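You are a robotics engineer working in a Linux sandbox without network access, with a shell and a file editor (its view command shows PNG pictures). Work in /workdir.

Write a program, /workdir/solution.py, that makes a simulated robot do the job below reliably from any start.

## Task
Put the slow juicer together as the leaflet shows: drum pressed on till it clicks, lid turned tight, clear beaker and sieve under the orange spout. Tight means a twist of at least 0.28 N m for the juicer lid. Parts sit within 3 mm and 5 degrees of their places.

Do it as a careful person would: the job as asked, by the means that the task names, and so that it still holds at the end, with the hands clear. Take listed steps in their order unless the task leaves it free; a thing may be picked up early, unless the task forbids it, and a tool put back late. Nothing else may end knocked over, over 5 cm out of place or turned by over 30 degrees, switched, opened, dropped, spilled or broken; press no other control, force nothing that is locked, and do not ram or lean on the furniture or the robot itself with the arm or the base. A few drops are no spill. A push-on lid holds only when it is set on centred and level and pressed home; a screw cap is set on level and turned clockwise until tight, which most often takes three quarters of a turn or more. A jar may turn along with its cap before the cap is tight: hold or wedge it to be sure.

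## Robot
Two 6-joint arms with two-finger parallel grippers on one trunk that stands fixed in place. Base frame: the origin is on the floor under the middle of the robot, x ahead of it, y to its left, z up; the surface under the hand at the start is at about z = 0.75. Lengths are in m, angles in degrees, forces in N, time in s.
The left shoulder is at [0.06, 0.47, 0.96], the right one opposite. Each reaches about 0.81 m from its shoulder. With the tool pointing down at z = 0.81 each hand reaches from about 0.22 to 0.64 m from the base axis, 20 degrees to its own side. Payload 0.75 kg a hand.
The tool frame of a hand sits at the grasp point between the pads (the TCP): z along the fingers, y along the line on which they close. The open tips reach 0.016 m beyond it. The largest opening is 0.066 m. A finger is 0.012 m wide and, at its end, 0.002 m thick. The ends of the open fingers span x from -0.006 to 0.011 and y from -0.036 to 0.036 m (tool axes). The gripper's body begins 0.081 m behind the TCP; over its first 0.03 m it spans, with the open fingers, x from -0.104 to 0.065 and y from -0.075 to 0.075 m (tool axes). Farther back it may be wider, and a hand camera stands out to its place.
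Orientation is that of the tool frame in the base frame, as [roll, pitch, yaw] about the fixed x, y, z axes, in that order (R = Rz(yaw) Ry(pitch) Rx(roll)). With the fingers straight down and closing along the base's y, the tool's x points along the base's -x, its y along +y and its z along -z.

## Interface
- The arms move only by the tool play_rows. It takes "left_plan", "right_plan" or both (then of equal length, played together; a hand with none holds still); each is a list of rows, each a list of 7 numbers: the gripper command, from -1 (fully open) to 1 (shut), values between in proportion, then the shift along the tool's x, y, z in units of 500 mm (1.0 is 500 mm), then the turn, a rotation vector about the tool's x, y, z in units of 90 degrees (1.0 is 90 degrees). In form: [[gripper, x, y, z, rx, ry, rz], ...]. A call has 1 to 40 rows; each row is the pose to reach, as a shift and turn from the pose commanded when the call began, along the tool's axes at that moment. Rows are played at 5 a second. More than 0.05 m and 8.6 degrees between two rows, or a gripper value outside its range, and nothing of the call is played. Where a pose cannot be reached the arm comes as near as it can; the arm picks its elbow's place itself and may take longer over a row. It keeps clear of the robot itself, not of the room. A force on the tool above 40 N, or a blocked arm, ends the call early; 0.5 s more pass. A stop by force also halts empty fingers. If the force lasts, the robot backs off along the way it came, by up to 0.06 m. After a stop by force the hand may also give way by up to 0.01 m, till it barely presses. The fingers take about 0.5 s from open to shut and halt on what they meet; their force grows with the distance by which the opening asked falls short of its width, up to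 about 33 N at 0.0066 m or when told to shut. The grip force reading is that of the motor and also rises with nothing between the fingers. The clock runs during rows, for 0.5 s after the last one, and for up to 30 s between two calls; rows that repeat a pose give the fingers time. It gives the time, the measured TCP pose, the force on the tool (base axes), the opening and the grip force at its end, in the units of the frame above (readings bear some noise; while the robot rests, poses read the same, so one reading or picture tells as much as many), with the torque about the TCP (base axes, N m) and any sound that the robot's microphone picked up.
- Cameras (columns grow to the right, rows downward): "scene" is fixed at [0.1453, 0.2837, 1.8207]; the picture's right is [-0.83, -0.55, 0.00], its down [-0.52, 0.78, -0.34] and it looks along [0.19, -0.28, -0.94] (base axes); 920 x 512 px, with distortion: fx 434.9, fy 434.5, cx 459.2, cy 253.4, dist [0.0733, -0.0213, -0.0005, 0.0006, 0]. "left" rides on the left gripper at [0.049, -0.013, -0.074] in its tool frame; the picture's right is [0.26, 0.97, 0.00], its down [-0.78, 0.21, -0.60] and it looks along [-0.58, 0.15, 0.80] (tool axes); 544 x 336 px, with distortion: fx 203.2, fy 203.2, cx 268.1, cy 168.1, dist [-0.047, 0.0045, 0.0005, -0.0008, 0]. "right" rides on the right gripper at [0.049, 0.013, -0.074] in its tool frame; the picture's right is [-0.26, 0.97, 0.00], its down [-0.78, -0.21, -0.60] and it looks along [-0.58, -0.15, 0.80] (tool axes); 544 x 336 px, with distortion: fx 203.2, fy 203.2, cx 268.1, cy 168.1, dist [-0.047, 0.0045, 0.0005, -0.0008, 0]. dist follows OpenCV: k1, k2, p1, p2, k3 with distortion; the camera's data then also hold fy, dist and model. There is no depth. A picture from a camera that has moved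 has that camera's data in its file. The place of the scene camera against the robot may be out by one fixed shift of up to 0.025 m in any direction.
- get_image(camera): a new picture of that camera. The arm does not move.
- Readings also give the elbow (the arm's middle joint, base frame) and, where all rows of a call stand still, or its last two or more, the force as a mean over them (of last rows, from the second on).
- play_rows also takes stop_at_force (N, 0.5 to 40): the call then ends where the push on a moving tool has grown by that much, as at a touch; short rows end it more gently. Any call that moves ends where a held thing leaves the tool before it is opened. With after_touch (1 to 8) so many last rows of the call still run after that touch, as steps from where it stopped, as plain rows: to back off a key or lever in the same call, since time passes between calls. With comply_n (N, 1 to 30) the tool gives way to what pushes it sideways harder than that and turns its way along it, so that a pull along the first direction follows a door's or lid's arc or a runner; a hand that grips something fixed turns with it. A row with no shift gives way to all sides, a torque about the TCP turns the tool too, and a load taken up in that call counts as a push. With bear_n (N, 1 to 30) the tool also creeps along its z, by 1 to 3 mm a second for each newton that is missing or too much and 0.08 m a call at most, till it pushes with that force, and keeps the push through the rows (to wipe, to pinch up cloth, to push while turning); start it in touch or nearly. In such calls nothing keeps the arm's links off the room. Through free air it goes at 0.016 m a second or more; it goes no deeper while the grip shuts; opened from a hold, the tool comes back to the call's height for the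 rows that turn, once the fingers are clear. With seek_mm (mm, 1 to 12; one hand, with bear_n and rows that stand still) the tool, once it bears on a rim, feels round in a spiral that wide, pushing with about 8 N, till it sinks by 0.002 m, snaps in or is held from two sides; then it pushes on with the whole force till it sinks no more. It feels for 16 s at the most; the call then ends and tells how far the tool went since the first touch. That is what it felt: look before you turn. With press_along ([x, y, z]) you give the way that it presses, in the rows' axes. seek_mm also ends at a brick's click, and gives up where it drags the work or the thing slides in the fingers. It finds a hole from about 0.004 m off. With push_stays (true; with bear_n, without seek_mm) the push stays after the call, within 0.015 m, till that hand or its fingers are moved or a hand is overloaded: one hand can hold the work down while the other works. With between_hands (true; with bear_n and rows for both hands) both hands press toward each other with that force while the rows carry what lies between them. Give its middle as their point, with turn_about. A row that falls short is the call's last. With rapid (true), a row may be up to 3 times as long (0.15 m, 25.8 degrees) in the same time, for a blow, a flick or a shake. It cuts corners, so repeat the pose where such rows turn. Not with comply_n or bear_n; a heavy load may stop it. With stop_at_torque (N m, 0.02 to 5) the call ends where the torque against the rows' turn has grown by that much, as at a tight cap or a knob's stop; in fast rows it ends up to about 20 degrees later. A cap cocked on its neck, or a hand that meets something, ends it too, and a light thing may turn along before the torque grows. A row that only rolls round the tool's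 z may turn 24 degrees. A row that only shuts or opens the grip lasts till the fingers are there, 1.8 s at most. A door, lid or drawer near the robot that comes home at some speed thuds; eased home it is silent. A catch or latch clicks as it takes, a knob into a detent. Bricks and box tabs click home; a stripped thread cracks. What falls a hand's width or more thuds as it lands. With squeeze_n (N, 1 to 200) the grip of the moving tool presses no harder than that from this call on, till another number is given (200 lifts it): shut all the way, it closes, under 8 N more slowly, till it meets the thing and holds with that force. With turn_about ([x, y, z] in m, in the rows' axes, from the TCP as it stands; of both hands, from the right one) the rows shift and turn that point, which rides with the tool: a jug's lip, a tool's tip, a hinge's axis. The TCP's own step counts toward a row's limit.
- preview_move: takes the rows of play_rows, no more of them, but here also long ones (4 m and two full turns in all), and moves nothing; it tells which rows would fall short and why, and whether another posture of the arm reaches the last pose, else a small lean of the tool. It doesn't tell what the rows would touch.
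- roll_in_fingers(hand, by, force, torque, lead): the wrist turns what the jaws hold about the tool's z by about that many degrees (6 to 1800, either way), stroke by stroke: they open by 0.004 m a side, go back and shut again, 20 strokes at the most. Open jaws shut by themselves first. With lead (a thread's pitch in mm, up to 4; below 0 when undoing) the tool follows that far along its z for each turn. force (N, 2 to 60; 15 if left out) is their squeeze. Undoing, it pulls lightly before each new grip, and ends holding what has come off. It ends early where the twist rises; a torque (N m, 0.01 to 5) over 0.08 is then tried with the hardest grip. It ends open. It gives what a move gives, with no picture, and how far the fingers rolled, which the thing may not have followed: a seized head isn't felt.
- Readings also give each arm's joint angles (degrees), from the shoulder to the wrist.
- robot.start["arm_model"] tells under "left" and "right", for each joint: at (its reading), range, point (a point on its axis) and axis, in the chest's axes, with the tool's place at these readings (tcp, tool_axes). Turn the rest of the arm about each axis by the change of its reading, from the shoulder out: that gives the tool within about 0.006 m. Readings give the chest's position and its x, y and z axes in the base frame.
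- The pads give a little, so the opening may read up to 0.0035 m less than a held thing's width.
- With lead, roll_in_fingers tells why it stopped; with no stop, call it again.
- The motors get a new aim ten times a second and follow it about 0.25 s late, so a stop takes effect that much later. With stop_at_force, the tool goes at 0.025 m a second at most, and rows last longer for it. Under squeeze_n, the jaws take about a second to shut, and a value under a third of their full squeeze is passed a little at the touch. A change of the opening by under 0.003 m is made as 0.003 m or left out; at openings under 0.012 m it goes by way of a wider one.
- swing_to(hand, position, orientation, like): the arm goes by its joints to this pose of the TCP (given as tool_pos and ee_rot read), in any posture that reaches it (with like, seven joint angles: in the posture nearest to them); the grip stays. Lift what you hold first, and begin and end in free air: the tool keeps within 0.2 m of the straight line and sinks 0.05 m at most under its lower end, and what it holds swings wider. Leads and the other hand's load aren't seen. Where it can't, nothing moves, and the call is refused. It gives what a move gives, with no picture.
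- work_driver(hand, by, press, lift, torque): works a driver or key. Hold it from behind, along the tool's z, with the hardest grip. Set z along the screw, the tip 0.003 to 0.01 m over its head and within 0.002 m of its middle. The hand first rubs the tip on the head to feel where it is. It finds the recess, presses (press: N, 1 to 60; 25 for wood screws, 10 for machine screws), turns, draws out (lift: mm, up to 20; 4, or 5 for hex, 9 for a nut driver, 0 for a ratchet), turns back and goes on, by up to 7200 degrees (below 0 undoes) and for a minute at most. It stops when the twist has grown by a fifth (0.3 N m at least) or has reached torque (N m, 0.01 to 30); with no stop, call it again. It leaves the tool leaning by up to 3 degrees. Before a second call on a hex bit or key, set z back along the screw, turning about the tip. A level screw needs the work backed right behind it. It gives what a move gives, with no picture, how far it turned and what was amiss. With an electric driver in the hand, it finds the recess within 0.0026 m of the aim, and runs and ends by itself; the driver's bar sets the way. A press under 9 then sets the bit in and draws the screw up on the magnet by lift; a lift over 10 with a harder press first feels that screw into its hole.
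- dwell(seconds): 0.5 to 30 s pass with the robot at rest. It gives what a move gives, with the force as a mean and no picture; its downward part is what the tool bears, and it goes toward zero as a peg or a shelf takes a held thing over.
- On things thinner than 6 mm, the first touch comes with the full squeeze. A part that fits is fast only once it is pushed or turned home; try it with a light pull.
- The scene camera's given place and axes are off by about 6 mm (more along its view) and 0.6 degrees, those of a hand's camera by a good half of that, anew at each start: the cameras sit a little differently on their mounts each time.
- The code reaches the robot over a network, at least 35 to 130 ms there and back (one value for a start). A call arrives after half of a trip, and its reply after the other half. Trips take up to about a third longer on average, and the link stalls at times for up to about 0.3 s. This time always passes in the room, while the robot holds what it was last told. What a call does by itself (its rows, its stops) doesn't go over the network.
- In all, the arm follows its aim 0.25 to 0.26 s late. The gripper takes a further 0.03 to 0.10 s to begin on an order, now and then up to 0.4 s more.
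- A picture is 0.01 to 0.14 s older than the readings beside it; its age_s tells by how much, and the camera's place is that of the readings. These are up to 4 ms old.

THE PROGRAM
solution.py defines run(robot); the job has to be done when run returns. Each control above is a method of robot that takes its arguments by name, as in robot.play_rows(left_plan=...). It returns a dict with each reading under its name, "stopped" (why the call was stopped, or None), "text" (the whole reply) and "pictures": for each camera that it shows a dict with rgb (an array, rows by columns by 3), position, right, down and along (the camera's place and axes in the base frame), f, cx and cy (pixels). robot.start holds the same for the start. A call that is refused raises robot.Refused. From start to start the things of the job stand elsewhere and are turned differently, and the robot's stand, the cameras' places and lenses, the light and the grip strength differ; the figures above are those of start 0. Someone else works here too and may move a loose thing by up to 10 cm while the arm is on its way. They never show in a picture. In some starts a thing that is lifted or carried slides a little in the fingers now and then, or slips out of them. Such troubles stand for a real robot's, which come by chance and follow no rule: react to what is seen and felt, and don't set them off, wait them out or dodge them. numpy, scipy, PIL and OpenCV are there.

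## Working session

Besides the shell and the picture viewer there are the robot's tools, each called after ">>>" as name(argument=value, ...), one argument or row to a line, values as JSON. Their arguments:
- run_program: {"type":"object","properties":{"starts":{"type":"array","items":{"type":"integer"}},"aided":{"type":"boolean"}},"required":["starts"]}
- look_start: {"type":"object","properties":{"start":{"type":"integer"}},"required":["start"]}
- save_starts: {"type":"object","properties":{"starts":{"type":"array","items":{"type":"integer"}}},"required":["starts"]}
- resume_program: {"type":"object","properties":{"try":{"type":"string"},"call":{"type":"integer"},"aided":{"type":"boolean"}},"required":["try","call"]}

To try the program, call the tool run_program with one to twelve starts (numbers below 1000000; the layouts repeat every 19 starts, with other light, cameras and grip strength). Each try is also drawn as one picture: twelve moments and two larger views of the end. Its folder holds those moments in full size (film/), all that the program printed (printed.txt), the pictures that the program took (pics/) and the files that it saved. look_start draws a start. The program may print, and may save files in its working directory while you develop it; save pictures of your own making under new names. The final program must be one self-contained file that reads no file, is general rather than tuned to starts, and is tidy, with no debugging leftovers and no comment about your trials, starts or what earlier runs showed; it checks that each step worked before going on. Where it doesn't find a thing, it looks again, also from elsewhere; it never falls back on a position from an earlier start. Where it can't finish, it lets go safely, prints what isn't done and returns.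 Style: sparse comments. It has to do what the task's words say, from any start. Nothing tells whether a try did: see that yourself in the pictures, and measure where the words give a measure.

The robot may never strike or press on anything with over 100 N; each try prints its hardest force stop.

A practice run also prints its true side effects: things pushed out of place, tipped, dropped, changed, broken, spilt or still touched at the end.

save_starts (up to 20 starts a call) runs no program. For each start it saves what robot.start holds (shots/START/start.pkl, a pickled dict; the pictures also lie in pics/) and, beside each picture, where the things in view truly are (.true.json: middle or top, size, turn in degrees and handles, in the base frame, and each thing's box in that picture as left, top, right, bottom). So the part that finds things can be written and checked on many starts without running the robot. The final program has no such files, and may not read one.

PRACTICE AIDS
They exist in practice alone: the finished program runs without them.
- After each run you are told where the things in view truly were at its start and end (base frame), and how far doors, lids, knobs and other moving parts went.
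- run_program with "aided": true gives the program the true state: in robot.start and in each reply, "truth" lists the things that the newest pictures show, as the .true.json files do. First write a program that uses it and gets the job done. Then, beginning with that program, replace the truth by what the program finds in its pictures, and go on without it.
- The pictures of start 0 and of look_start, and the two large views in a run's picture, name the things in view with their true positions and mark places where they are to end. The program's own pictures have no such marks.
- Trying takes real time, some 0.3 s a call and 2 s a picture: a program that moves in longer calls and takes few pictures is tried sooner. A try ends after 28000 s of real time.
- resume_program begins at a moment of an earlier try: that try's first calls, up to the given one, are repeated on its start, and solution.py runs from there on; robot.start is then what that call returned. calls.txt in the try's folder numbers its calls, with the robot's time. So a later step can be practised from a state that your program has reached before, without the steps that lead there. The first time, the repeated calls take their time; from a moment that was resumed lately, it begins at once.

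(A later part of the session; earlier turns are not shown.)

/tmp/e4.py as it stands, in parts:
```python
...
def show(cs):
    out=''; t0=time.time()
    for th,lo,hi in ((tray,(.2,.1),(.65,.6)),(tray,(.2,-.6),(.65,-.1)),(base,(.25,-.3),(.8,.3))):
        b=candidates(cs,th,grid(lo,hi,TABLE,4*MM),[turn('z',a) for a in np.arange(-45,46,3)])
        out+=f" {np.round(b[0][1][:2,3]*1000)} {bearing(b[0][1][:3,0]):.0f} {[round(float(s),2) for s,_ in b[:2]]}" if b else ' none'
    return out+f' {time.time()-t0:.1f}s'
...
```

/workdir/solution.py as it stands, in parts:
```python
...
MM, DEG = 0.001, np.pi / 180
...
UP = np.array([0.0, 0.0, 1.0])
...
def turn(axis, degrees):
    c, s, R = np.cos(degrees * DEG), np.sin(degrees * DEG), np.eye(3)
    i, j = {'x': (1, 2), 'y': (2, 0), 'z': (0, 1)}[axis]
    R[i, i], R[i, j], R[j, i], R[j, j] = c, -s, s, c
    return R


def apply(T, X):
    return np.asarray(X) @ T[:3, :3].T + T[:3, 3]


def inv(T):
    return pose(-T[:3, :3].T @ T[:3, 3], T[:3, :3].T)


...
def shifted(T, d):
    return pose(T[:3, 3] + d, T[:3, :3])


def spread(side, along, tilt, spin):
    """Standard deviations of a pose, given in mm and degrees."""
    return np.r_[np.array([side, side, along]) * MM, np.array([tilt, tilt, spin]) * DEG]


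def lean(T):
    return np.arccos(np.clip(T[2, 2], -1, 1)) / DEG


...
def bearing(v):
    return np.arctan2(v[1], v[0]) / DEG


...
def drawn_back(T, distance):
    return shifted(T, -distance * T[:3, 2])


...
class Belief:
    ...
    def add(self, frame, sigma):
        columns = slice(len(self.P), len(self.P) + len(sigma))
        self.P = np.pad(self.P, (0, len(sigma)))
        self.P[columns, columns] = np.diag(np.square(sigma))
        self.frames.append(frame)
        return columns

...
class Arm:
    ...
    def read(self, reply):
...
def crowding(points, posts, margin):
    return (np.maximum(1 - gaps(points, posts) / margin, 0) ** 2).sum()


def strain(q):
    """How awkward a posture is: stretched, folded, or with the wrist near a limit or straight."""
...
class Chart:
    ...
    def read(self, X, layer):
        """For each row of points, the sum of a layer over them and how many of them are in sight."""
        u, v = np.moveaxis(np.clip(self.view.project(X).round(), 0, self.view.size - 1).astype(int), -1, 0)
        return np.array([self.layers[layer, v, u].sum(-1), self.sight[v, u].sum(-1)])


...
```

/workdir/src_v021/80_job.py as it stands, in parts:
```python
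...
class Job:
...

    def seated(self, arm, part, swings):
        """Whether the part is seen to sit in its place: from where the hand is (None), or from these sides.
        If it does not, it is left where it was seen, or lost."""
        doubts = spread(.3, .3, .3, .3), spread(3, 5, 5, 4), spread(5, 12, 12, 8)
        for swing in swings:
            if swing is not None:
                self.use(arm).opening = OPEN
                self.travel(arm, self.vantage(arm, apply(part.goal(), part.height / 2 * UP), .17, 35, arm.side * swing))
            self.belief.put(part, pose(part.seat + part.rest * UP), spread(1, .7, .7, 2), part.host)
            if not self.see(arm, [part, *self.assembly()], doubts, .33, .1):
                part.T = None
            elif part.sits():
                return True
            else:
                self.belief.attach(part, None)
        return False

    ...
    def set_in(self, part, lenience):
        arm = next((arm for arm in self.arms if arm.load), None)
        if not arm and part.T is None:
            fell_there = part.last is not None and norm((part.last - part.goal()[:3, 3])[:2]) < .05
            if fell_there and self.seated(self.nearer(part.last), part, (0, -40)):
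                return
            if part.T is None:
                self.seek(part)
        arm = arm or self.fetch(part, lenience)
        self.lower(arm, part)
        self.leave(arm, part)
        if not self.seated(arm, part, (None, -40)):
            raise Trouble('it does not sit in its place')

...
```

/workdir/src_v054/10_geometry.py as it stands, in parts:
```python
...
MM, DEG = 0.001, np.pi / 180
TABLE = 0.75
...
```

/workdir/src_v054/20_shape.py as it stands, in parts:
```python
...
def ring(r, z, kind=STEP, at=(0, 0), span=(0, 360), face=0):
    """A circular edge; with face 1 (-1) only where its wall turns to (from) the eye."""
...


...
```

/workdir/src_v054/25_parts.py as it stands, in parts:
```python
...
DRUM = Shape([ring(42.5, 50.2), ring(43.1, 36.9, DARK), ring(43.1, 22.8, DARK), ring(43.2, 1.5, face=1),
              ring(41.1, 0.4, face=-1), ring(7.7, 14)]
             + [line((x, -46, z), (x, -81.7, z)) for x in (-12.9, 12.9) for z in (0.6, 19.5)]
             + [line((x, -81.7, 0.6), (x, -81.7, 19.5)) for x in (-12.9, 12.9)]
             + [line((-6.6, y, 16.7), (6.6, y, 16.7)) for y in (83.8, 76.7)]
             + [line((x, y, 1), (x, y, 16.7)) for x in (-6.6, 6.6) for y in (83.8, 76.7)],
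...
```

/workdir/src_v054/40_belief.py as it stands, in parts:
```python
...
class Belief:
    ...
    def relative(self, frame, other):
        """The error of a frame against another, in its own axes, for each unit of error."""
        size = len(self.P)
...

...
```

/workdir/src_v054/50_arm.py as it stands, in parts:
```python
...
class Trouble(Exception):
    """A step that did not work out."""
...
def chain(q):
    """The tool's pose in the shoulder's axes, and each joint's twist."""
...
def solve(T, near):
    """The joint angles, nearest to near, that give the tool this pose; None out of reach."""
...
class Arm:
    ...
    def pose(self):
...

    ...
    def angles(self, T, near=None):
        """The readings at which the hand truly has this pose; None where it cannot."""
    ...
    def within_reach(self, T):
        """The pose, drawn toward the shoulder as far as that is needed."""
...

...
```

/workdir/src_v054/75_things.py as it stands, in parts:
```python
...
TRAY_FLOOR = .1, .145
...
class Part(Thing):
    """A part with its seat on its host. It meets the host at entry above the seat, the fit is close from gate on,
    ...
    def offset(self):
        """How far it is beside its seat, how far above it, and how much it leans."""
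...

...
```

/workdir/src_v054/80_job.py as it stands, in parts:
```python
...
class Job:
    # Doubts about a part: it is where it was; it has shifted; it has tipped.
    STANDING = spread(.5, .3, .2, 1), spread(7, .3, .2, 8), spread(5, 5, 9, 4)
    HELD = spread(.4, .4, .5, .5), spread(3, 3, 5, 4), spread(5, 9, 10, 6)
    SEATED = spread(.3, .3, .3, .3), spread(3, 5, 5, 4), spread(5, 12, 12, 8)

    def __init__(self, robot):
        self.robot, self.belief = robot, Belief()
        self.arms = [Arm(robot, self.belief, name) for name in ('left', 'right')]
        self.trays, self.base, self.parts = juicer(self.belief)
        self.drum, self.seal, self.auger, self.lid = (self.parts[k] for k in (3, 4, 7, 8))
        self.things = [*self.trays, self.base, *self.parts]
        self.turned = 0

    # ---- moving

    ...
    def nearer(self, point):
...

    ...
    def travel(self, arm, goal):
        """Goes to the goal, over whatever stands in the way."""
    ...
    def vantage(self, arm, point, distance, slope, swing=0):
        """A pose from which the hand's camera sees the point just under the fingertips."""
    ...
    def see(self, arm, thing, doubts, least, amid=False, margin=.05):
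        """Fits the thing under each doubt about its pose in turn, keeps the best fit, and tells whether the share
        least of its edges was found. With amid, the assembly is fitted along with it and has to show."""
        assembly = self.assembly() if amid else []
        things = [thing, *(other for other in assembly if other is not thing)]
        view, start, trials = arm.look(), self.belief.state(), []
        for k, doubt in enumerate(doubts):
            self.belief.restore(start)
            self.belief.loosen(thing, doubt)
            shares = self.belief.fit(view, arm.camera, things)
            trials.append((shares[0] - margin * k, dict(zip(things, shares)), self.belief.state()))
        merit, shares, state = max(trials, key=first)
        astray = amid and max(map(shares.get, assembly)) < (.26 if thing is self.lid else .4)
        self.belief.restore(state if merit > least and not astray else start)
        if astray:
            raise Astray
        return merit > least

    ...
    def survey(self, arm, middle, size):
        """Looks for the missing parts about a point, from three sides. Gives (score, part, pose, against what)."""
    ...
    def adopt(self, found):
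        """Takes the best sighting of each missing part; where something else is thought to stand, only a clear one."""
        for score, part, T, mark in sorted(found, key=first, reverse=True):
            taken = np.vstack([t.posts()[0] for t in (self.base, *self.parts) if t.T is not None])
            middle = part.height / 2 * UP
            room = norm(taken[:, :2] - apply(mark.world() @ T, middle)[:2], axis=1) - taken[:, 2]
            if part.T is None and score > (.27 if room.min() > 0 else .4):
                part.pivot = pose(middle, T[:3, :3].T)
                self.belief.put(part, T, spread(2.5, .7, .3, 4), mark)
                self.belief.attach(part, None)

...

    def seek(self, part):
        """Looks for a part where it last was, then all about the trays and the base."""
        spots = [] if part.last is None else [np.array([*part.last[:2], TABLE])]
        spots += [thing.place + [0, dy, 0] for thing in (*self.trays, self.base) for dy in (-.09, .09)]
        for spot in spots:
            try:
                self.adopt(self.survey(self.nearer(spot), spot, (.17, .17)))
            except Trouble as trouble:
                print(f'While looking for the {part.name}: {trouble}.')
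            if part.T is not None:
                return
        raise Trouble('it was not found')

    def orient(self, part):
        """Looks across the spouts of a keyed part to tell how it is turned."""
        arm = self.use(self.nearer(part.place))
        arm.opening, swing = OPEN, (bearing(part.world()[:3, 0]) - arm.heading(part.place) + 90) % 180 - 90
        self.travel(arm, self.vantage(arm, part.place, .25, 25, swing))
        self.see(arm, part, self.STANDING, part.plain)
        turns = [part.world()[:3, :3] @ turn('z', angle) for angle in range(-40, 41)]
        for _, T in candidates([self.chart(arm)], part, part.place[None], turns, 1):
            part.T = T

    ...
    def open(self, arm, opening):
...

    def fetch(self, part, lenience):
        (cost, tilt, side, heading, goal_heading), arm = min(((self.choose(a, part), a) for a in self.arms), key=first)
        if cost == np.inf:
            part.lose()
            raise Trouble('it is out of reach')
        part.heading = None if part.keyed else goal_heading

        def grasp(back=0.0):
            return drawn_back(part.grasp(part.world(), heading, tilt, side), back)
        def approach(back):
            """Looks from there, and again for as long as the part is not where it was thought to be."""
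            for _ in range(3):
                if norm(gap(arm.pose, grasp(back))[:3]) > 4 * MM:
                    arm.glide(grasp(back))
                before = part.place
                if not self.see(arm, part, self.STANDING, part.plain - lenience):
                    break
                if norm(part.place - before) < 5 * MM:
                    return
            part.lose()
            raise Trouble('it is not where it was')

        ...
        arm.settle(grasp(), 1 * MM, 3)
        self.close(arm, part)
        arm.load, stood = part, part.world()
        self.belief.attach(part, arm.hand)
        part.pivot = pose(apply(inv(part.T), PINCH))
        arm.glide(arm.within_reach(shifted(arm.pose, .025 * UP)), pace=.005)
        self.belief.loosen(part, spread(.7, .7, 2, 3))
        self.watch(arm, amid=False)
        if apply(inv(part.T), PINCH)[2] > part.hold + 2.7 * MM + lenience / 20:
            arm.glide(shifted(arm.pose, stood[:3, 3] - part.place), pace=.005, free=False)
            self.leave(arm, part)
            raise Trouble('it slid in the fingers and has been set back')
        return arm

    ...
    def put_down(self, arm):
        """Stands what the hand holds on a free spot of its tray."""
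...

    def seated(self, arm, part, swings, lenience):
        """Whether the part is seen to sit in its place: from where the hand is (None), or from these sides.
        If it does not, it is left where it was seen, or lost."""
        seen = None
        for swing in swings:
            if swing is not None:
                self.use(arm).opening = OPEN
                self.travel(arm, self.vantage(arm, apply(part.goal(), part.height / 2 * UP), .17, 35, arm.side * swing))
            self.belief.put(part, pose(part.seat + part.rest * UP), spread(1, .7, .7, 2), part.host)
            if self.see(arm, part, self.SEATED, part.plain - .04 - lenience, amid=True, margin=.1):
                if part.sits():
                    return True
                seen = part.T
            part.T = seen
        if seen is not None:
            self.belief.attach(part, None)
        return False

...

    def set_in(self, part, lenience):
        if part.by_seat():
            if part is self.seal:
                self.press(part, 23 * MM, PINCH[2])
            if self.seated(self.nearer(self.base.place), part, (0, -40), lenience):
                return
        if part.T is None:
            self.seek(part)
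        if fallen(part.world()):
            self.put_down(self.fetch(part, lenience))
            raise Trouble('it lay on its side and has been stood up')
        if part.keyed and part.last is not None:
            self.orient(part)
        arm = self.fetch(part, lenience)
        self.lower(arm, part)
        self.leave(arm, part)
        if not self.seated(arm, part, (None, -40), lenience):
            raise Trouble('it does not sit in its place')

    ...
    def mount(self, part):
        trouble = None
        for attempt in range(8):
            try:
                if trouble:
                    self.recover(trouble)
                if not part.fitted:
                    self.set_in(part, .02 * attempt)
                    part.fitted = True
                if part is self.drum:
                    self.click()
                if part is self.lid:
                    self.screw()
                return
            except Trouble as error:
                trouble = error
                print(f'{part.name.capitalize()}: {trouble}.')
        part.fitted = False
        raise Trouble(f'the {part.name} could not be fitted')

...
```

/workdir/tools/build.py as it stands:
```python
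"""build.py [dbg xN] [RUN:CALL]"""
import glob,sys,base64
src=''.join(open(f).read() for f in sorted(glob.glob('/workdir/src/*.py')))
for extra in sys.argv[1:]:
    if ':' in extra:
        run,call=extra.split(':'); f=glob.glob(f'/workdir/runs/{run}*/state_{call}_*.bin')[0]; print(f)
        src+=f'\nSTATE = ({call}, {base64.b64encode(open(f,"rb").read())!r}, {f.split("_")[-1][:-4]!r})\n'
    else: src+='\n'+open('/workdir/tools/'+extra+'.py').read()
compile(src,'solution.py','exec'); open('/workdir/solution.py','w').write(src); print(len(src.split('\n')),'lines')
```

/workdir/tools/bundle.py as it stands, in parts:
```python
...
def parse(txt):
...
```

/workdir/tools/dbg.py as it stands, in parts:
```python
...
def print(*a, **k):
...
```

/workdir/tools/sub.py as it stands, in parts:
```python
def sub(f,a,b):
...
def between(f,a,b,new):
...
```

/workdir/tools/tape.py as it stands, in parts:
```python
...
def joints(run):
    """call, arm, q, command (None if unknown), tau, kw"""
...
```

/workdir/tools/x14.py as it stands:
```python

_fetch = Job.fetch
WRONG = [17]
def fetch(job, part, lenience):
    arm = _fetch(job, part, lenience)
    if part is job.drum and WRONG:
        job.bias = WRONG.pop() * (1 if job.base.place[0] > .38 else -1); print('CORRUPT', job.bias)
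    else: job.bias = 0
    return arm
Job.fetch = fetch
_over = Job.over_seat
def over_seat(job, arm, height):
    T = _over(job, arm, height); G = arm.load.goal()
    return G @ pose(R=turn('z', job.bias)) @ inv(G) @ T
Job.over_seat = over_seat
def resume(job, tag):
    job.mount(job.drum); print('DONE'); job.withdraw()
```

View /workdir/view/m.png

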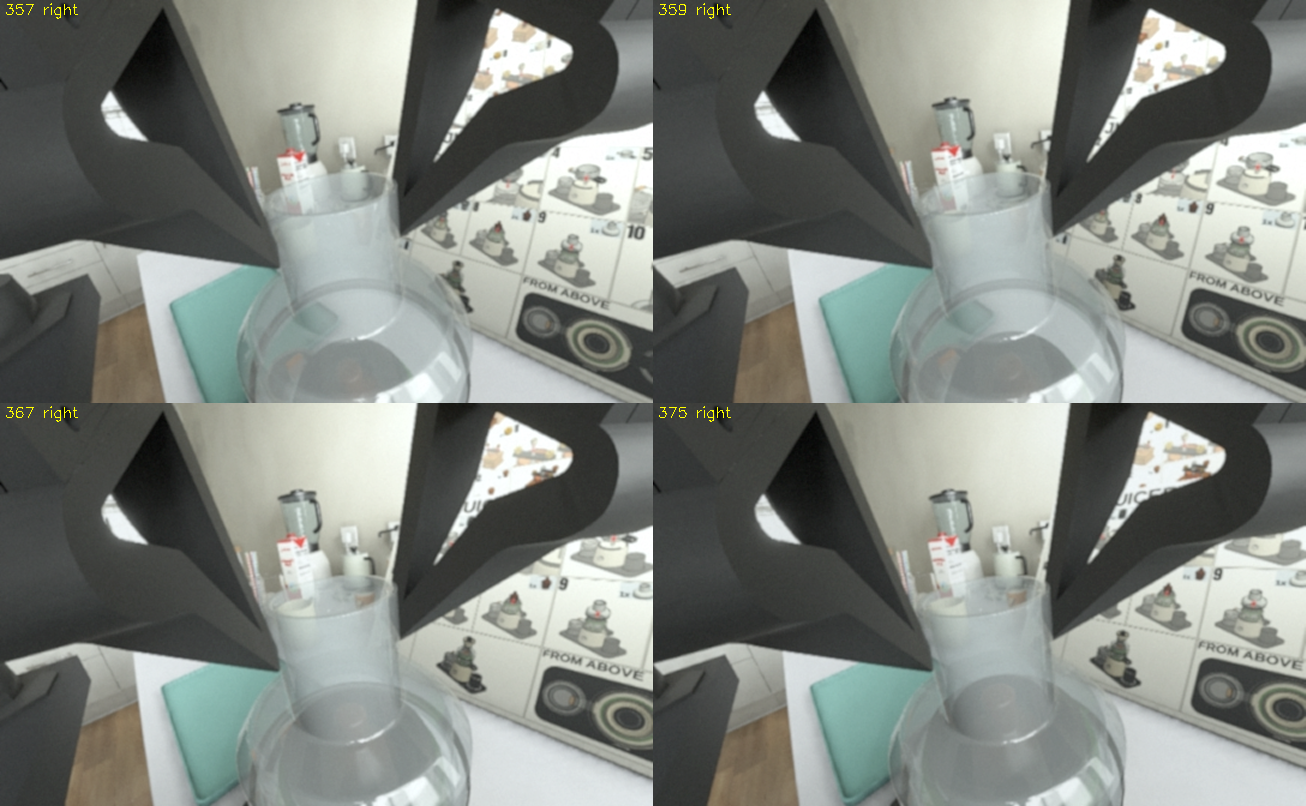

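```bash
cd /workdir/tools && cat > /tmp/e1.py <<'E'
from sub import *
f='80_job.py'
sub(f,"        self.turned = 0\n\n    # ---- moving","        self.turned, self.lenience = 0, 0\n\n    # ---- moving")
sub(f,"""least of its edges was found. With amid, the assembly is fitted along with it and has to show.\"\"\"""",
"""least of its edges was found. With amid, the assembly is fitted too and has to show, till the thing is in it.\"\"\"""")
sub(f,"""        astray = amid and max(map(shares.get, assembly)) < (.26 if thing is self.lid else .4)
""","""        entered = thing is arm.load and thing.offset()[1] < thing.entry
        astray = amid and not entered and max(map(shares.get, assembly)) < (.26 if thing is self.lid else .4) - self.lenience
""")
sub(f,"def fetch(self, part, lenience):","def fetch(self, part):")
sub(f,"part.plain - lenience):\n                    break","part.plain - self.lenience):\n                    break")
sub(f,"2.7 * MM + lenience / 20","2.7 * MM + self.lenience / 20")
sub(f,"def seated(self, arm, part, swings, lenience):","def seated(self, arm, part, swings):")
sub(f,"part.plain - .04 - lenience,","part.plain - .04 - self.lenience,")
sub(f,"def set_in(self, part, lenience):","def set_in(self, part):")
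sub(f,"(0, -40), lenience):","(0, -40)):")
sub(f,"self.put_down(self.fetch(part, lenience))","self.put_down(self.fetch(part))")
sub(f,"arm = self.fetch(part, lenience)","arm = self.fetch(part)")
sub(f,"(None, -40), lenience):","(None, -40)):")
sub(f,"""        for attempt in range(8):
            try:
                if trouble:""","""        for attempt in range(8):
            self.lenience = .02 * attempt
            try:
                if trouble:""")
sub(f,"self.set_in(part, .02 * attempt)","self.set_in(part)")
between(f,"    def seek(self, part):","    def orient(self, part):",'''    def seek(self, part):
        """Looks for a part where it last was, then all about the trays and the base, till it is plainly seen."""
        spots, found = [] if part.last is None else [np.array([*part.last[:2], TABLE])], []
        spots += [thing.place + [0, dy, 0] for thing in (*self.trays, self.base) for dy in (-.09, .09)]
        for spot in spots:
            try:
                found += self.survey(self.nearer(spot), spot, (.17, .17))
            except Trouble as trouble:
                print(f'While looking for the {part.name}: {trouble}.')
            if any(score > part.plain - .12 and other is part for score, other, _, _ in found):
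                break
        self.adopt(found)
        if part.T is None:
            raise Trouble('it was not found')

''')
E
cat sub.py; PYTHONPATH=. python3 /tmp/e1.py; grep -n "lenience" ../src/*.py; grep -n "def seek" -A18 ../src/80_job.py
```

```text
def sub(f,a,b):
    f='/workdir/src/'+f; s=open(f).read(); assert s.count(a)==1,(f,a,s.count(a)); open(f,'w').write(s.replace(a,b))
def between(f,a,b,new):
    f='/workdir/src/'+f; s=open(f).read(); assert s.count(a)==1,(f,a,s.count(a)); i=s.index(a); j=s.index(b,i+1) if b else len(s); open(f,'w').write(s[:i]+new+s[j:])
../src/80_job.py:17:        self.turned, self.lenience = 0, 0
../src/80_job.py:111:        astray = amid and not entered and max(map(shares.get, assembly)) < (.26 if thing is self.lid else .4) - self.lenience
../src/80_job.py:346:                if not self.see(arm, part, self.STANDING, part.plain - self.lenience):
../src/80_job.py:369:        if apply(inv(part.T), PINCH)[2] > part.hold + 2.7 * MM + self.lenience / 20:
../src/80_job.py:478:            if self.see(arm, part, self.SEATED, part.plain - .04 - self.lenience, amid=True, margin=.1):
../src/80_job.py:610:            self.lenience = .02 * attempt
191:    def seek(self, part):
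192-        """Looks for a part where it last was, then all about the trays and the base, till it is plainly seen."""
193-        spots, found = [] if part.last is None else [np.array([*part.last[:2], TABLE])], []
194-        spots += [thing.place + [0, dy, 0] for thing in (*self.trays, self.base) for dy in (-.09, .09)]
195-        for spot in spots:
196-            try:
197-                found += self.survey(self.nearer(spot), spot, (.17, .17))
198-            except Trouble as trouble:
199-                print(f'While looking for the {part.name}: {trouble}.')
200-            if any(score > part.plain - .12 and other is part for score, other, _, _ in found):
201-                break
202-        self.adopt(found)
203-        if part.T is None:
204-            raise Trouble('it was not found')
205-
206-    def orient(self, part):
207-        """Looks across the spouts of a keyed part to tell how it is turned."""
208-        arm = self.use(self.nearer(part.place))
209-        arm.opening, swing = OPEN, (bearing(part.world()[:3, 0]) - arm.heading(part.place) + 90) % 180 - 90
```

```bash
cd /workdir/tools && cat > /tmp/e2.py <<'E'
from sub import *
f='80_job.py'
sub(f,"any(score > part.plain - .12 and other is part","any(score > self.CLEAR_SIGHTING and other is part")
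sub(f,"score > (.27 if room.min() > 0 else .4)","score > (self.FAINT_SIGHTING if room.min() > 0 else self.CLEAR_SIGHTING)")
sub(f,"spread(5, 12, 12, 8)\n","spread(5, 12, 12, 8)\n    FAINT_SIGHTING, CLEAR_SIGHTING = .27, .4\n")
sub(f,"""        spots, found = [] if part.last is None else [np.array([*part.last[:2], TABLE])], []
""","""        found = []
        spots = [] if part.last is None else [np.array([*part.last[:2], TABLE])]
""")
sub(f,"till it is plainly seen","till it is clearly seen")
E
PYTHONPATH=. python3 /tmp/e2.py; cd ..; python3 tools/build.py; awk '{print length}' solution.py | sort -n | tail -12 | tr '\n' ' '; wc solution.py; python3 -m pyflakes solution.py 2>&1 | head; python3 -c "import ast;ast.parse(open('solution.py').read())"; grep -n "#" solution.py | grep -v "# ---" ; cat tools/x13.py tools/x14.py | head -40
```

```text
1585 lines
123 124 124 124 125 126 127 128 130 132 133 136  1584 10154 79924 solution.py
python3.13: No module named pyflakes
465:GIVE = np.array([.66, .24, .22, .8, 1.2, 2.3])  # degrees for each N m
745:# Mean and spread of the logarithms of brightness, of red against green and of blue against both; the table is 0.
938:    # Doubts about a part: it is where it was; it has shifted; it has tipped.

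RNG = np.random.default_rng(int(time.time()))
TODO = {n for n in NAMES.values() if RNG.random() < .75}
_follow2 = Arm.follow
def follow(self, path, free=True, **o):
    p = self.load
    if p and p.name in TODO and sys._getframe(1).f_code.co_name == 'travel' and sys._getframe(2).f_code.co_name == 'lower':
        TODO.discard(p.name); k = RNG.integers(1, len(path) + 1); _follow2(self, path[:k])
        at = p.place; p.lose(); self.load = None; self.grip(min(p.width + 9 * MM, OPEN), 3, squeeze_n=200)
        print('DROPPED', p.name, f'{k}/{len(path)} from', mm(at)); raise Trouble('it slipped out of the fingers')
    return _follow2(self, path, free, **o)
Arm.follow = follow
_seek = Job.seek
class GiveUp(Exception): pass
def seek(job, part):
    try: return _seek(job, part)
    except Trouble:
        part.misses = getattr(part, 'misses', 0) + 1
        if part.misses > 0: raise GiveUp
        raise
Job.seek = seek
_mount = Job.mount
def mount(job, part):
    try: _mount(job, part)
    except (GiveUp, Trouble) as e:
        print('FAILED', part.name, repr(e), TAP.tell(part.name))
        if part.name in ('drum', 'lid'): raise Trouble('end')
        job.recover(None)
        if part.T is not None: part.lose()
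        job.parts = [p for p in job.parts if p is not part and p.host is not part]
Job.mount = mount
def work(job):
    job.find_all(); job.bring_base()
    for part in list(job.parts):
        if part in job.parts: job.mount(part)
Job.work = work

_fetch = Job.fetch
WRONG = [17]
def fetch(job, part, lenience):
```

```bash
cd /workdir && sed -i 's/def fetch(job, part, lenience)/def fetch(job, part)/; s/_fetch(job, part, lenience)/_fetch(job, part)/' tools/x14.py; python3 - <<'E'
import ast,re,collections
s=open('solution.py').read(); t=ast.parse(s)
words=collections.Counter(re.findall(r'[A-Za-z_]\w*',re.sub(r'""".*?"""','',s,flags=re.S)))
defs=set()
for n in ast.walk(t):
    if isinstance(n,(ast.FunctionDef,ast.ClassDef)): defs.add(n.name)
    if isinstance(n,ast.Name) and isinstance(n.ctx,ast.Store): defs.add(n.id)
    if isinstance(n,ast.Attribute) and isinstance(n.ctx,ast.Store): defs.add(n.attr)
    if isinstance(n,ast.arg): defs.add(n.arg)
print([d for d in defs if words[d]<2])
for n in ast.walk(t):
    if isinstance(n,ast.FunctionDef):
        st={x.id for x in ast.walk(n) if isinstance(x,ast.Name) and isinstance(x.ctx,ast.Store)}|{a.arg for a in n.args.args}
        ld={x.id for x in ast.walk(n) if isinstance(x,ast.Name) and isinstance(x.ctx,ast.Load)}
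        u=st-ld-{'_','self'}
        if u: print(n.name,u)
at={x.attr for x in ast.walk(t) if isinstance(x,ast.Attribute) and isinstance(x.ctx,ast.Store)}-{x.attr for x in ast.walk(t) if isinstance(x,ast.Attribute) and isinstance(x.ctx,ast.Load)}
print(at)
E
for f in src/*.py; do awk -v f=$f 'length>120 {print f":"NR": "$0}' $f; done
```

```text
['run']
{'auger'}
src/20_shape.py:99:         self.shape, (self.forth, self.back) = shape, (np.eye(3) + (s - 1) * np.outer(way, way) for s in (share, 1 / share))
src/25_parts.py:5:     edges = [((8.7, .1, 16), (-1.1, 0, 15.8)), ((9.2, .4, 13.3), (18.8, 6.2, -38)), ((-2, .25, 13.3), (-23.1, 6, -46.2)),
src/25_parts.py:6:              ((8.4, 1.3, 17), (12.6, 10, -3.3)), ((.5, 2.4, -7.2), (-12.8, 6.1, -44.2)), ((3.2, 2.3, -6), (10.4, 6.2, -43))]
src/25_parts.py:9:     root = [(15.5 + 12.5 * np.cos(a), y, -49.5 + 12.5 * np.sin(a)) for a in np.arange(12) * 30 * DEG for y in (7.5, 28.5)]
src/25_parts.py:52: PUSHER = Shape([ring(13.3, 70.4, face=-1), ring(20.5, 39.8), ring(15.9, 1.2)], [(13.8, 48, 13.8, 67), (15.3, 2, 15.3, 32)],
src/40_belief.py:80:         _, gains, ways = np.linalg.svd(np.vstack([self.relative(t, camera) for t in things]) @ root, full_matrices=False)
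src/40_belief.py:106:                 z = np.linalg.solve(information, 2 * D.T @ (found * seen) - (sums.T / weight) @ (2 * member @ (found * seen)))
src/50_arm.py:43:     options = [np.array([heading, upper, fore - upper, bearing(s * M[:2, 2]), s * np.arccos(np.clip(M[2, 2], -1, 1)) / DEG,
src/70_search.py:33:         beside = np.maximum(*(cv2.remap(rise, u + s * np.cos(way), v + s * np.sin(way), cv2.INTER_LINEAR) for s in (1, -1)))
src/75_things.py:80:     trays = [Thing(b, side + ' tray', TRAY, [patch('teal', 97, 6, (0, y)) for y in (45, -45)], [(0, 0, 1, 10)], plain=.4)
src/75_things.py:91:     drum = Part(b, 'drum', DRUM, [patch('dark', 6, 10, (0, -62)), patch('orange', 2, 9, (0, 81)), patch('glass', 28, 25)],
src/75_things.py:99:                     drum, (0, 0, 5), entry=55, gate=10, hold=60.5, width=3.5, plain=.55, reach=31, drop=2.5, lies=(79, 22))
src/75_things.py:105:                 lid, (0, 0, 72), entry=13, gate=13, hold=30, width=61, plain=.55, tilts=(35, 55), squeeze=9, lies=(65, 17))
src/80_job.py:33:             posts += [[(x + .18, y + dy, .06, TABLE + .11), (x + .24, y + dy, .06, TABLE + .27)] for dy in (-.16, -.08, 0, .08, .16)]
src/80_job.py:112:         astray = amid and not entered and max(map(shares.get, assembly)) < (.26 if thing is self.lid else .4) - self.lenience
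src/80_job.py:149:         for thing, size, height in ((self.trays[0], TRAY_FLOOR, 4), (self.trays[1], TRAY_FLOOR, 4), (self.base, (.06, .135), 12)):
src/80_job.py:158:             self.travel(arm, self.vantage(arm, middle + [-.02, arm.side * aside, .02], distance, slope, arm.side * swing))
src/80_job.py:190:         self.adopt([item for arm, tray in zip(self.arms, self.trays) for item in self.survey(arm, tray.place, (.115, .16))])
src/80_job.py:224:             if not self.see(arm, self.base, (spread(1, .1, .05, .5), spread(10, .1, .05, 6)), self.base.plain - .05, amid=True):
src/80_job.py:272:                 easy = arm.shoulder[0] + np.sqrt(max(.565 ** 2 - (abs(arm.shoulder[1]) + abs(middle[1])) ** 2, .25 ** 2))
src/80_job.py:313:                 options.append((take[i] + give[j] + (tilt - part.tilts[0]) / 15, tilt, side, headings[i] - twist, headings[j]))
src/80_job.py:393:                 options.append((strain(arm.angles(T)) + 10 * crowding(apply(T, cloud), posts, .03) + 30 * beyond + abs(swing) / 100, T))
src/80_job.py:462:             path.append(axis @ pose(aside, turn('z', 0 if part.keyed else 7 * np.sin(k / 8 * np.pi))) @ inv(axis) @ hand)
src/80_job.py:560:             path = [arm.angles(axis @ pose(R=turn('z', -angle - share * pace)) @ hold, arm.joints.q) for share in (.4, .8, 1, 1, 1)]
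src/80_job.py:598:             q = arm.angles(arm.within_reach(shifted(drawn_back(arm.pose, 0 if arm.load else .03), .03 * UP)), arm.joints.q)
```

```bash
cd /workdir/tools && cp ../solution.py /tmp/before_tidy.py && cat > /tmp/e3.py <<'E'
from sub import *
sub('20_shape.py',"""        self.shape, (self.forth, self.back) = shape, (np.eye(3) + (s - 1) * np.outer(way, way) for s in (share, 1 / share))
""","""        self.shape = shape
        self.forth, self.back = (np.eye(3) + (s - 1) * np.outer(way, way) for s in (share, 1 / share))
""")
f='25_parts.py'
sub(f,"""    edges = [((8.7, .1, 16), (-1.1, 0, 15.8)), ((9.2, .4, 13.3), (18.8, 6.2, -38)), ((-2, .25, 13.3), (-23.1, 6, -46.2)),
             ((8.4, 1.3, 17), (12.6, 10, -3.3)), ((.5, 2.4, -7.2), (-12.8, 6.1, -44.2)), ((3.2, 2.3, -6), (10.4, 6.2, -43))]
""","""    edges = [((8.7, .1, 16), (-1.1, 0, 15.8)), ((9.2, .4, 13.3), (18.8, 6.2, -38)),
             ((-2, .25, 13.3), (-23.1, 6, -46.2)), ((8.4, 1.3, 17), (12.6, 10, -3.3)),
             ((.5, 2.4, -7.2), (-12.8, 6.1, -44.2)), ((3.2, 2.3, -6), (10.4, 6.2, -43))]
""")
sub(f,"-49.5 + 12.5 * np.sin(a)) for a in","-49.5 + 12.5 * np.sin(a))\n            for a in")
sub(f,"ring(15.9, 1.2)], [(13.8,","ring(15.9, 1.2)],\n               [(13.8,")
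f='40_belief.py'
sub(f,"""        _, gains, ways = np.linalg.svd(np.vstack([self.relative(t, camera) for t in things]) @ root, full_matrices=False)
""","""        sways = np.vstack([self.relative(t, camera) for t in things]) @ root
        _, gains, ways = np.linalg.svd(sways, full_matrices=False)
""")
sub(f,"""                z = np.linalg.solve(information, 2 * D.T @ (found * seen) - (sums.T / weight) @ (2 * member @ (found * seen)))
""","""                pulls = 2 * found * seen
                z = np.linalg.solve(information, D.T @ pulls - (sums.T / weight) @ (member @ pulls))
""")
sub('50_arm.py',"""    options = [np.array([heading, upper, fore - upper, bearing(s * M[:2, 2]), s * np.arccos(np.clip(M[2, 2], -1, 1)) / DEG,
                         bearing(s * M[2, :2] * [-1, 1])]) for s in (1, -1)]
""","""    options = [np.array([heading, upper, fore - upper,
                         bearing(s * M[:2, 2]), s * lean(M), bearing(s * M[2, :2] * [-1, 1])]) for s in (1, -1)]
""")
sub('70_search.py',"cv2.INTER_LINEAR) for s in (1, -1)))","cv2.INTER_LINEAR)\n                              for s in (1, -1)))")
f='75_things.py'
sub(f,"""for y in (45, -45)], [(0, 0, 1, 10)], plain=.4)
             for side""","""for y in (45, -45)],
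                   [(0, 0, 1, 10)], plain=.4) for side""")
sub(f,"Part(b, 'drum', DRUM, [patch","Part(b, 'drum', DRUM,\n                [patch")
sub(f,"plain=.55, reach=31, drop=2.5, lies=(79, 22))","plain=.55,\n                    reach=31, drop=2.5, lies=(79, 22))")
sub(f,"plain=.55, tilts=(35, 55), squeeze=9,","plain=.55,\n                tilts=(35, 55), squeeze=9,")
f='80_job.py'
sub(f,"self.drum, self.seal, self.auger, self.lid = (self.parts[k] for k in (3, 4, 7, 8))","self.drum, self.seal, self.lid = (self.parts[k] for k in (3, 4, 8))")
sub(f,"""            posts += [[(x + .18, y + dy, .06, TABLE + .11), (x + .24, y + dy, .06, TABLE + .27)] for dy in (-.16, -.08, 0, .08, .16)]
""","""            posts += [[(x + .18, y + dy, .06, TABLE + .11), (x + .24, y + dy, .06, TABLE + .27)]
                      for dy in (-.16, -.08, 0, .08, .16)]
""")
sub(f,"""        astray = amid and not entered and max(map(shares.get, assembly)) < (.26 if thing is self.lid else .4) - self.lenience
""","""        needed = (.26 if thing is self.lid else .4) - self.lenience
        astray = amid and not entered and max(map(shares.get, assembly)) < needed
""")
sub(f,"""        for thing, size, height in ((self.trays[0], TRAY_FLOOR, 4), (self.trays[1], TRAY_FLOOR, 4), (self.base, (.06, .135), 12)):
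""","""        for thing, size, height in (*((tray, TRAY_FLOOR, 4) for tray in self.trays), (self.base, (.06, .135), 12)):
""")
sub(f,"""            self.travel(arm, self.vantage(arm, middle + [-.02, arm.side * aside, .02], distance, slope, arm.side * swing))
""","""            point = middle + [-.02, arm.side * aside, .02]
            self.travel(arm, self.vantage(arm, point, distance, slope, arm.side * swing))
""")
sub(f,"""        self.adopt([item for arm, tray in zip(self.arms, self.trays) for item in self.survey(arm, tray.place, (.115, .16))])
""","""        self.adopt([item for arm, tray in zip(self.arms, self.trays)
                    for item in self.survey(arm, tray.place, (.115, .16))])
""")
sub(f,"""            if not self.see(arm, self.base, (spread(1, .1, .05, .5), spread(10, .1, .05, 6)), self.base.plain - .05, amid=True):
""","""            doubts = spread(1, .1, .05, .5), spread(10, .1, .05, 6)
            if not self.see(arm, self.base, doubts, self.base.plain - .05, amid=True):
""")
sub(f,"""                easy = arm.shoulder[0] + np.sqrt(max(.565 ** 2 - (abs(arm.shoulder[1]) + abs(middle[1])) ** 2, .25 ** 2))
""","""                across = abs(arm.shoulder[1]) + abs(middle[1])
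                easy = arm.shoulder[0] + np.sqrt(max(.565 ** 2 - across ** 2, .25 ** 2))
""")
sub(f,"""                options.append((take[i] + give[j] + (tilt - part.tilts[0]) / 15, tilt, side, headings[i] - twist, headings[j]))
""","""                cost = take[i] + give[j] + (tilt - part.tilts[0]) / 15
                options.append((cost, tilt, side, headings[i] - twist, headings[j]))
""")
sub(f,"""                options.append((strain(arm.angles(T)) + 10 * crowding(apply(T, cloud), posts, .03) + 30 * beyond + abs(swing) / 100, T))
""","""                cost = strain(arm.angles(T)) + 10 * crowding(apply(T, cloud), posts, .03) + 30 * beyond
                options.append((cost + abs(swing) / 100, T))
""")
sub(f,"""            path.append(axis @ pose(aside, turn('z', 0 if part.keyed else 7 * np.sin(k / 8 * np.pi))) @ inv(axis) @ hand)
""","""            twist = turn('z', 0 if part.keyed else 7 * np.sin(k / 8 * np.pi))
            path.append(axis @ pose(aside, twist) @ inv(axis) @ hand)
""")
sub(f,"@ hold, arm.joints.q) for share in (.4,","@ hold, arm.joints.q)\n                    for share in (.4,")
sub(f,"""            q = arm.angles(arm.within_reach(shifted(drawn_back(arm.pose, 0 if arm.load else .03), .03 * UP)), arm.joints.q)
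""","""            clear = arm.within_reach(shifted(drawn_back(arm.pose, 0 if arm.load else .03), .03 * UP))
            q = arm.angles(clear, arm.joints.q)
""")
E
PYTHONPATH=. python3 /tmp/e3.py; cd ..; python3 tools/build.py; awk 'length>120' solution.py; grep -n "\.auger" tools/*.py | head; python3 -c "
import importlib.util,numpy as np
def L(p):
    s=importlib.util.spec_from_file_location('m',p); m=importlib.util.module_from_spec(s); s.loader.exec_module(m); return m
a,b=L('/tmp/before_tidy.py'),L('solution.py')
r=np.random.default_rng(1)
for _ in range(200):
    q=r.uniform([-90,-40,20,-100,-60,-100],[90,60,130,100,100,100]); T=a.chain(q)[0]
    x,y=a.solve(T,q),b.solve(T,q)
    assert (x is None and y is None) or np.allclose(x,y)
print('same')
"; cat tools/rp.py | head -30
```

```text
1606 lines
tools/solution_v021.py:893:        self.drum, self.seal, self.auger, self.lid = (self.parts[k] for k in (3, 4, 7, 8))
same
"""replay a production run's pictures (no tape): Job without motion"""
from cases import *
import json,types
def picture(f):
    return dict(json.load(open(f[:-4]+'.json')),rgb=cv2.imread(f)[...,::-1].copy())
def rig(run,like=None):
    d=glob.glob(f'/workdir/runs/{run}*')[0]
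    start=dict(pickle.load(open(d+'/tape.pkl','rb'))[0] if os.path.exists(d+'/tape.pkl') else pickle.load(open(f'/workdir/shots/{d.split("start")[-1]}/start.pkl','rb')))
    start['pictures']={n:picture(f'{d}/pics/000_{n}.png') for n in ('left','right')}
    robot=types.SimpleNamespace(start=start,Refused=KeyError); job=Job(robot); F=sorted(picfiles(d).items()); job.F=F
    job.travel=lambda *a:None; job.park=lambda *a:None
    for arm in job.arms:
        mount=arm.camera.T.copy()
        def look(arm=arm,mount=mount):
            n,f=job.F.pop(0); assert arm.name in f,(n,f,arm.name)
            v=View(picture(f)); T=v.told@inv(mount); q=solve(shifted(T,-arm.shoulder),arm.rest()*[1,1,1,.3,1,.3])
            keep=np.exp(-norm(q-arm.joints.q)/40); arm.joints.q,arm.hand.T=q,step(keep*gap(np.eye(4),arm.hand.T)); job.belief.loosen(arm.hand,arm.SLACK*np.sqrt(1-keep**2),keep)
            v.T=arm.camera.world(); v.n=n; job.view=v; return v
        arm.look=look; arm.jump=lambda q:None
    return job
def verbose():
    _fit=Belief.fit
    def fit(self,view,camera,things,least=0.0):
        B=inv(camera.world())@things[0].world(); r=_fit(self,view,camera,things,least)
        if hasattr(things[0],'name'): print(' ',view.n,things[0].name,np.round(r,2),'d%.1f'%(1000*norm((inv(camera.world())@things[0].world()-B)[:3,3])),(things[0].place*1000).round(),round(bearing(things[0].world()[:3,0]),1))
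        return r
    Belief.fit=fit
if __name__=='__main__':
    verbose(); job=rig(sys.argv[1],sys.argv[2]); job.find_all()
    for a in job.arms: print(a.name,a.joints.T,np.sqrt(np.diag(job.belief.P)[a.joints.columns]))
```

```bash
cd /workdir && cp -r src src_v055 && cp solution.py tools/solution_v055.py
```

```text
(no output)
```

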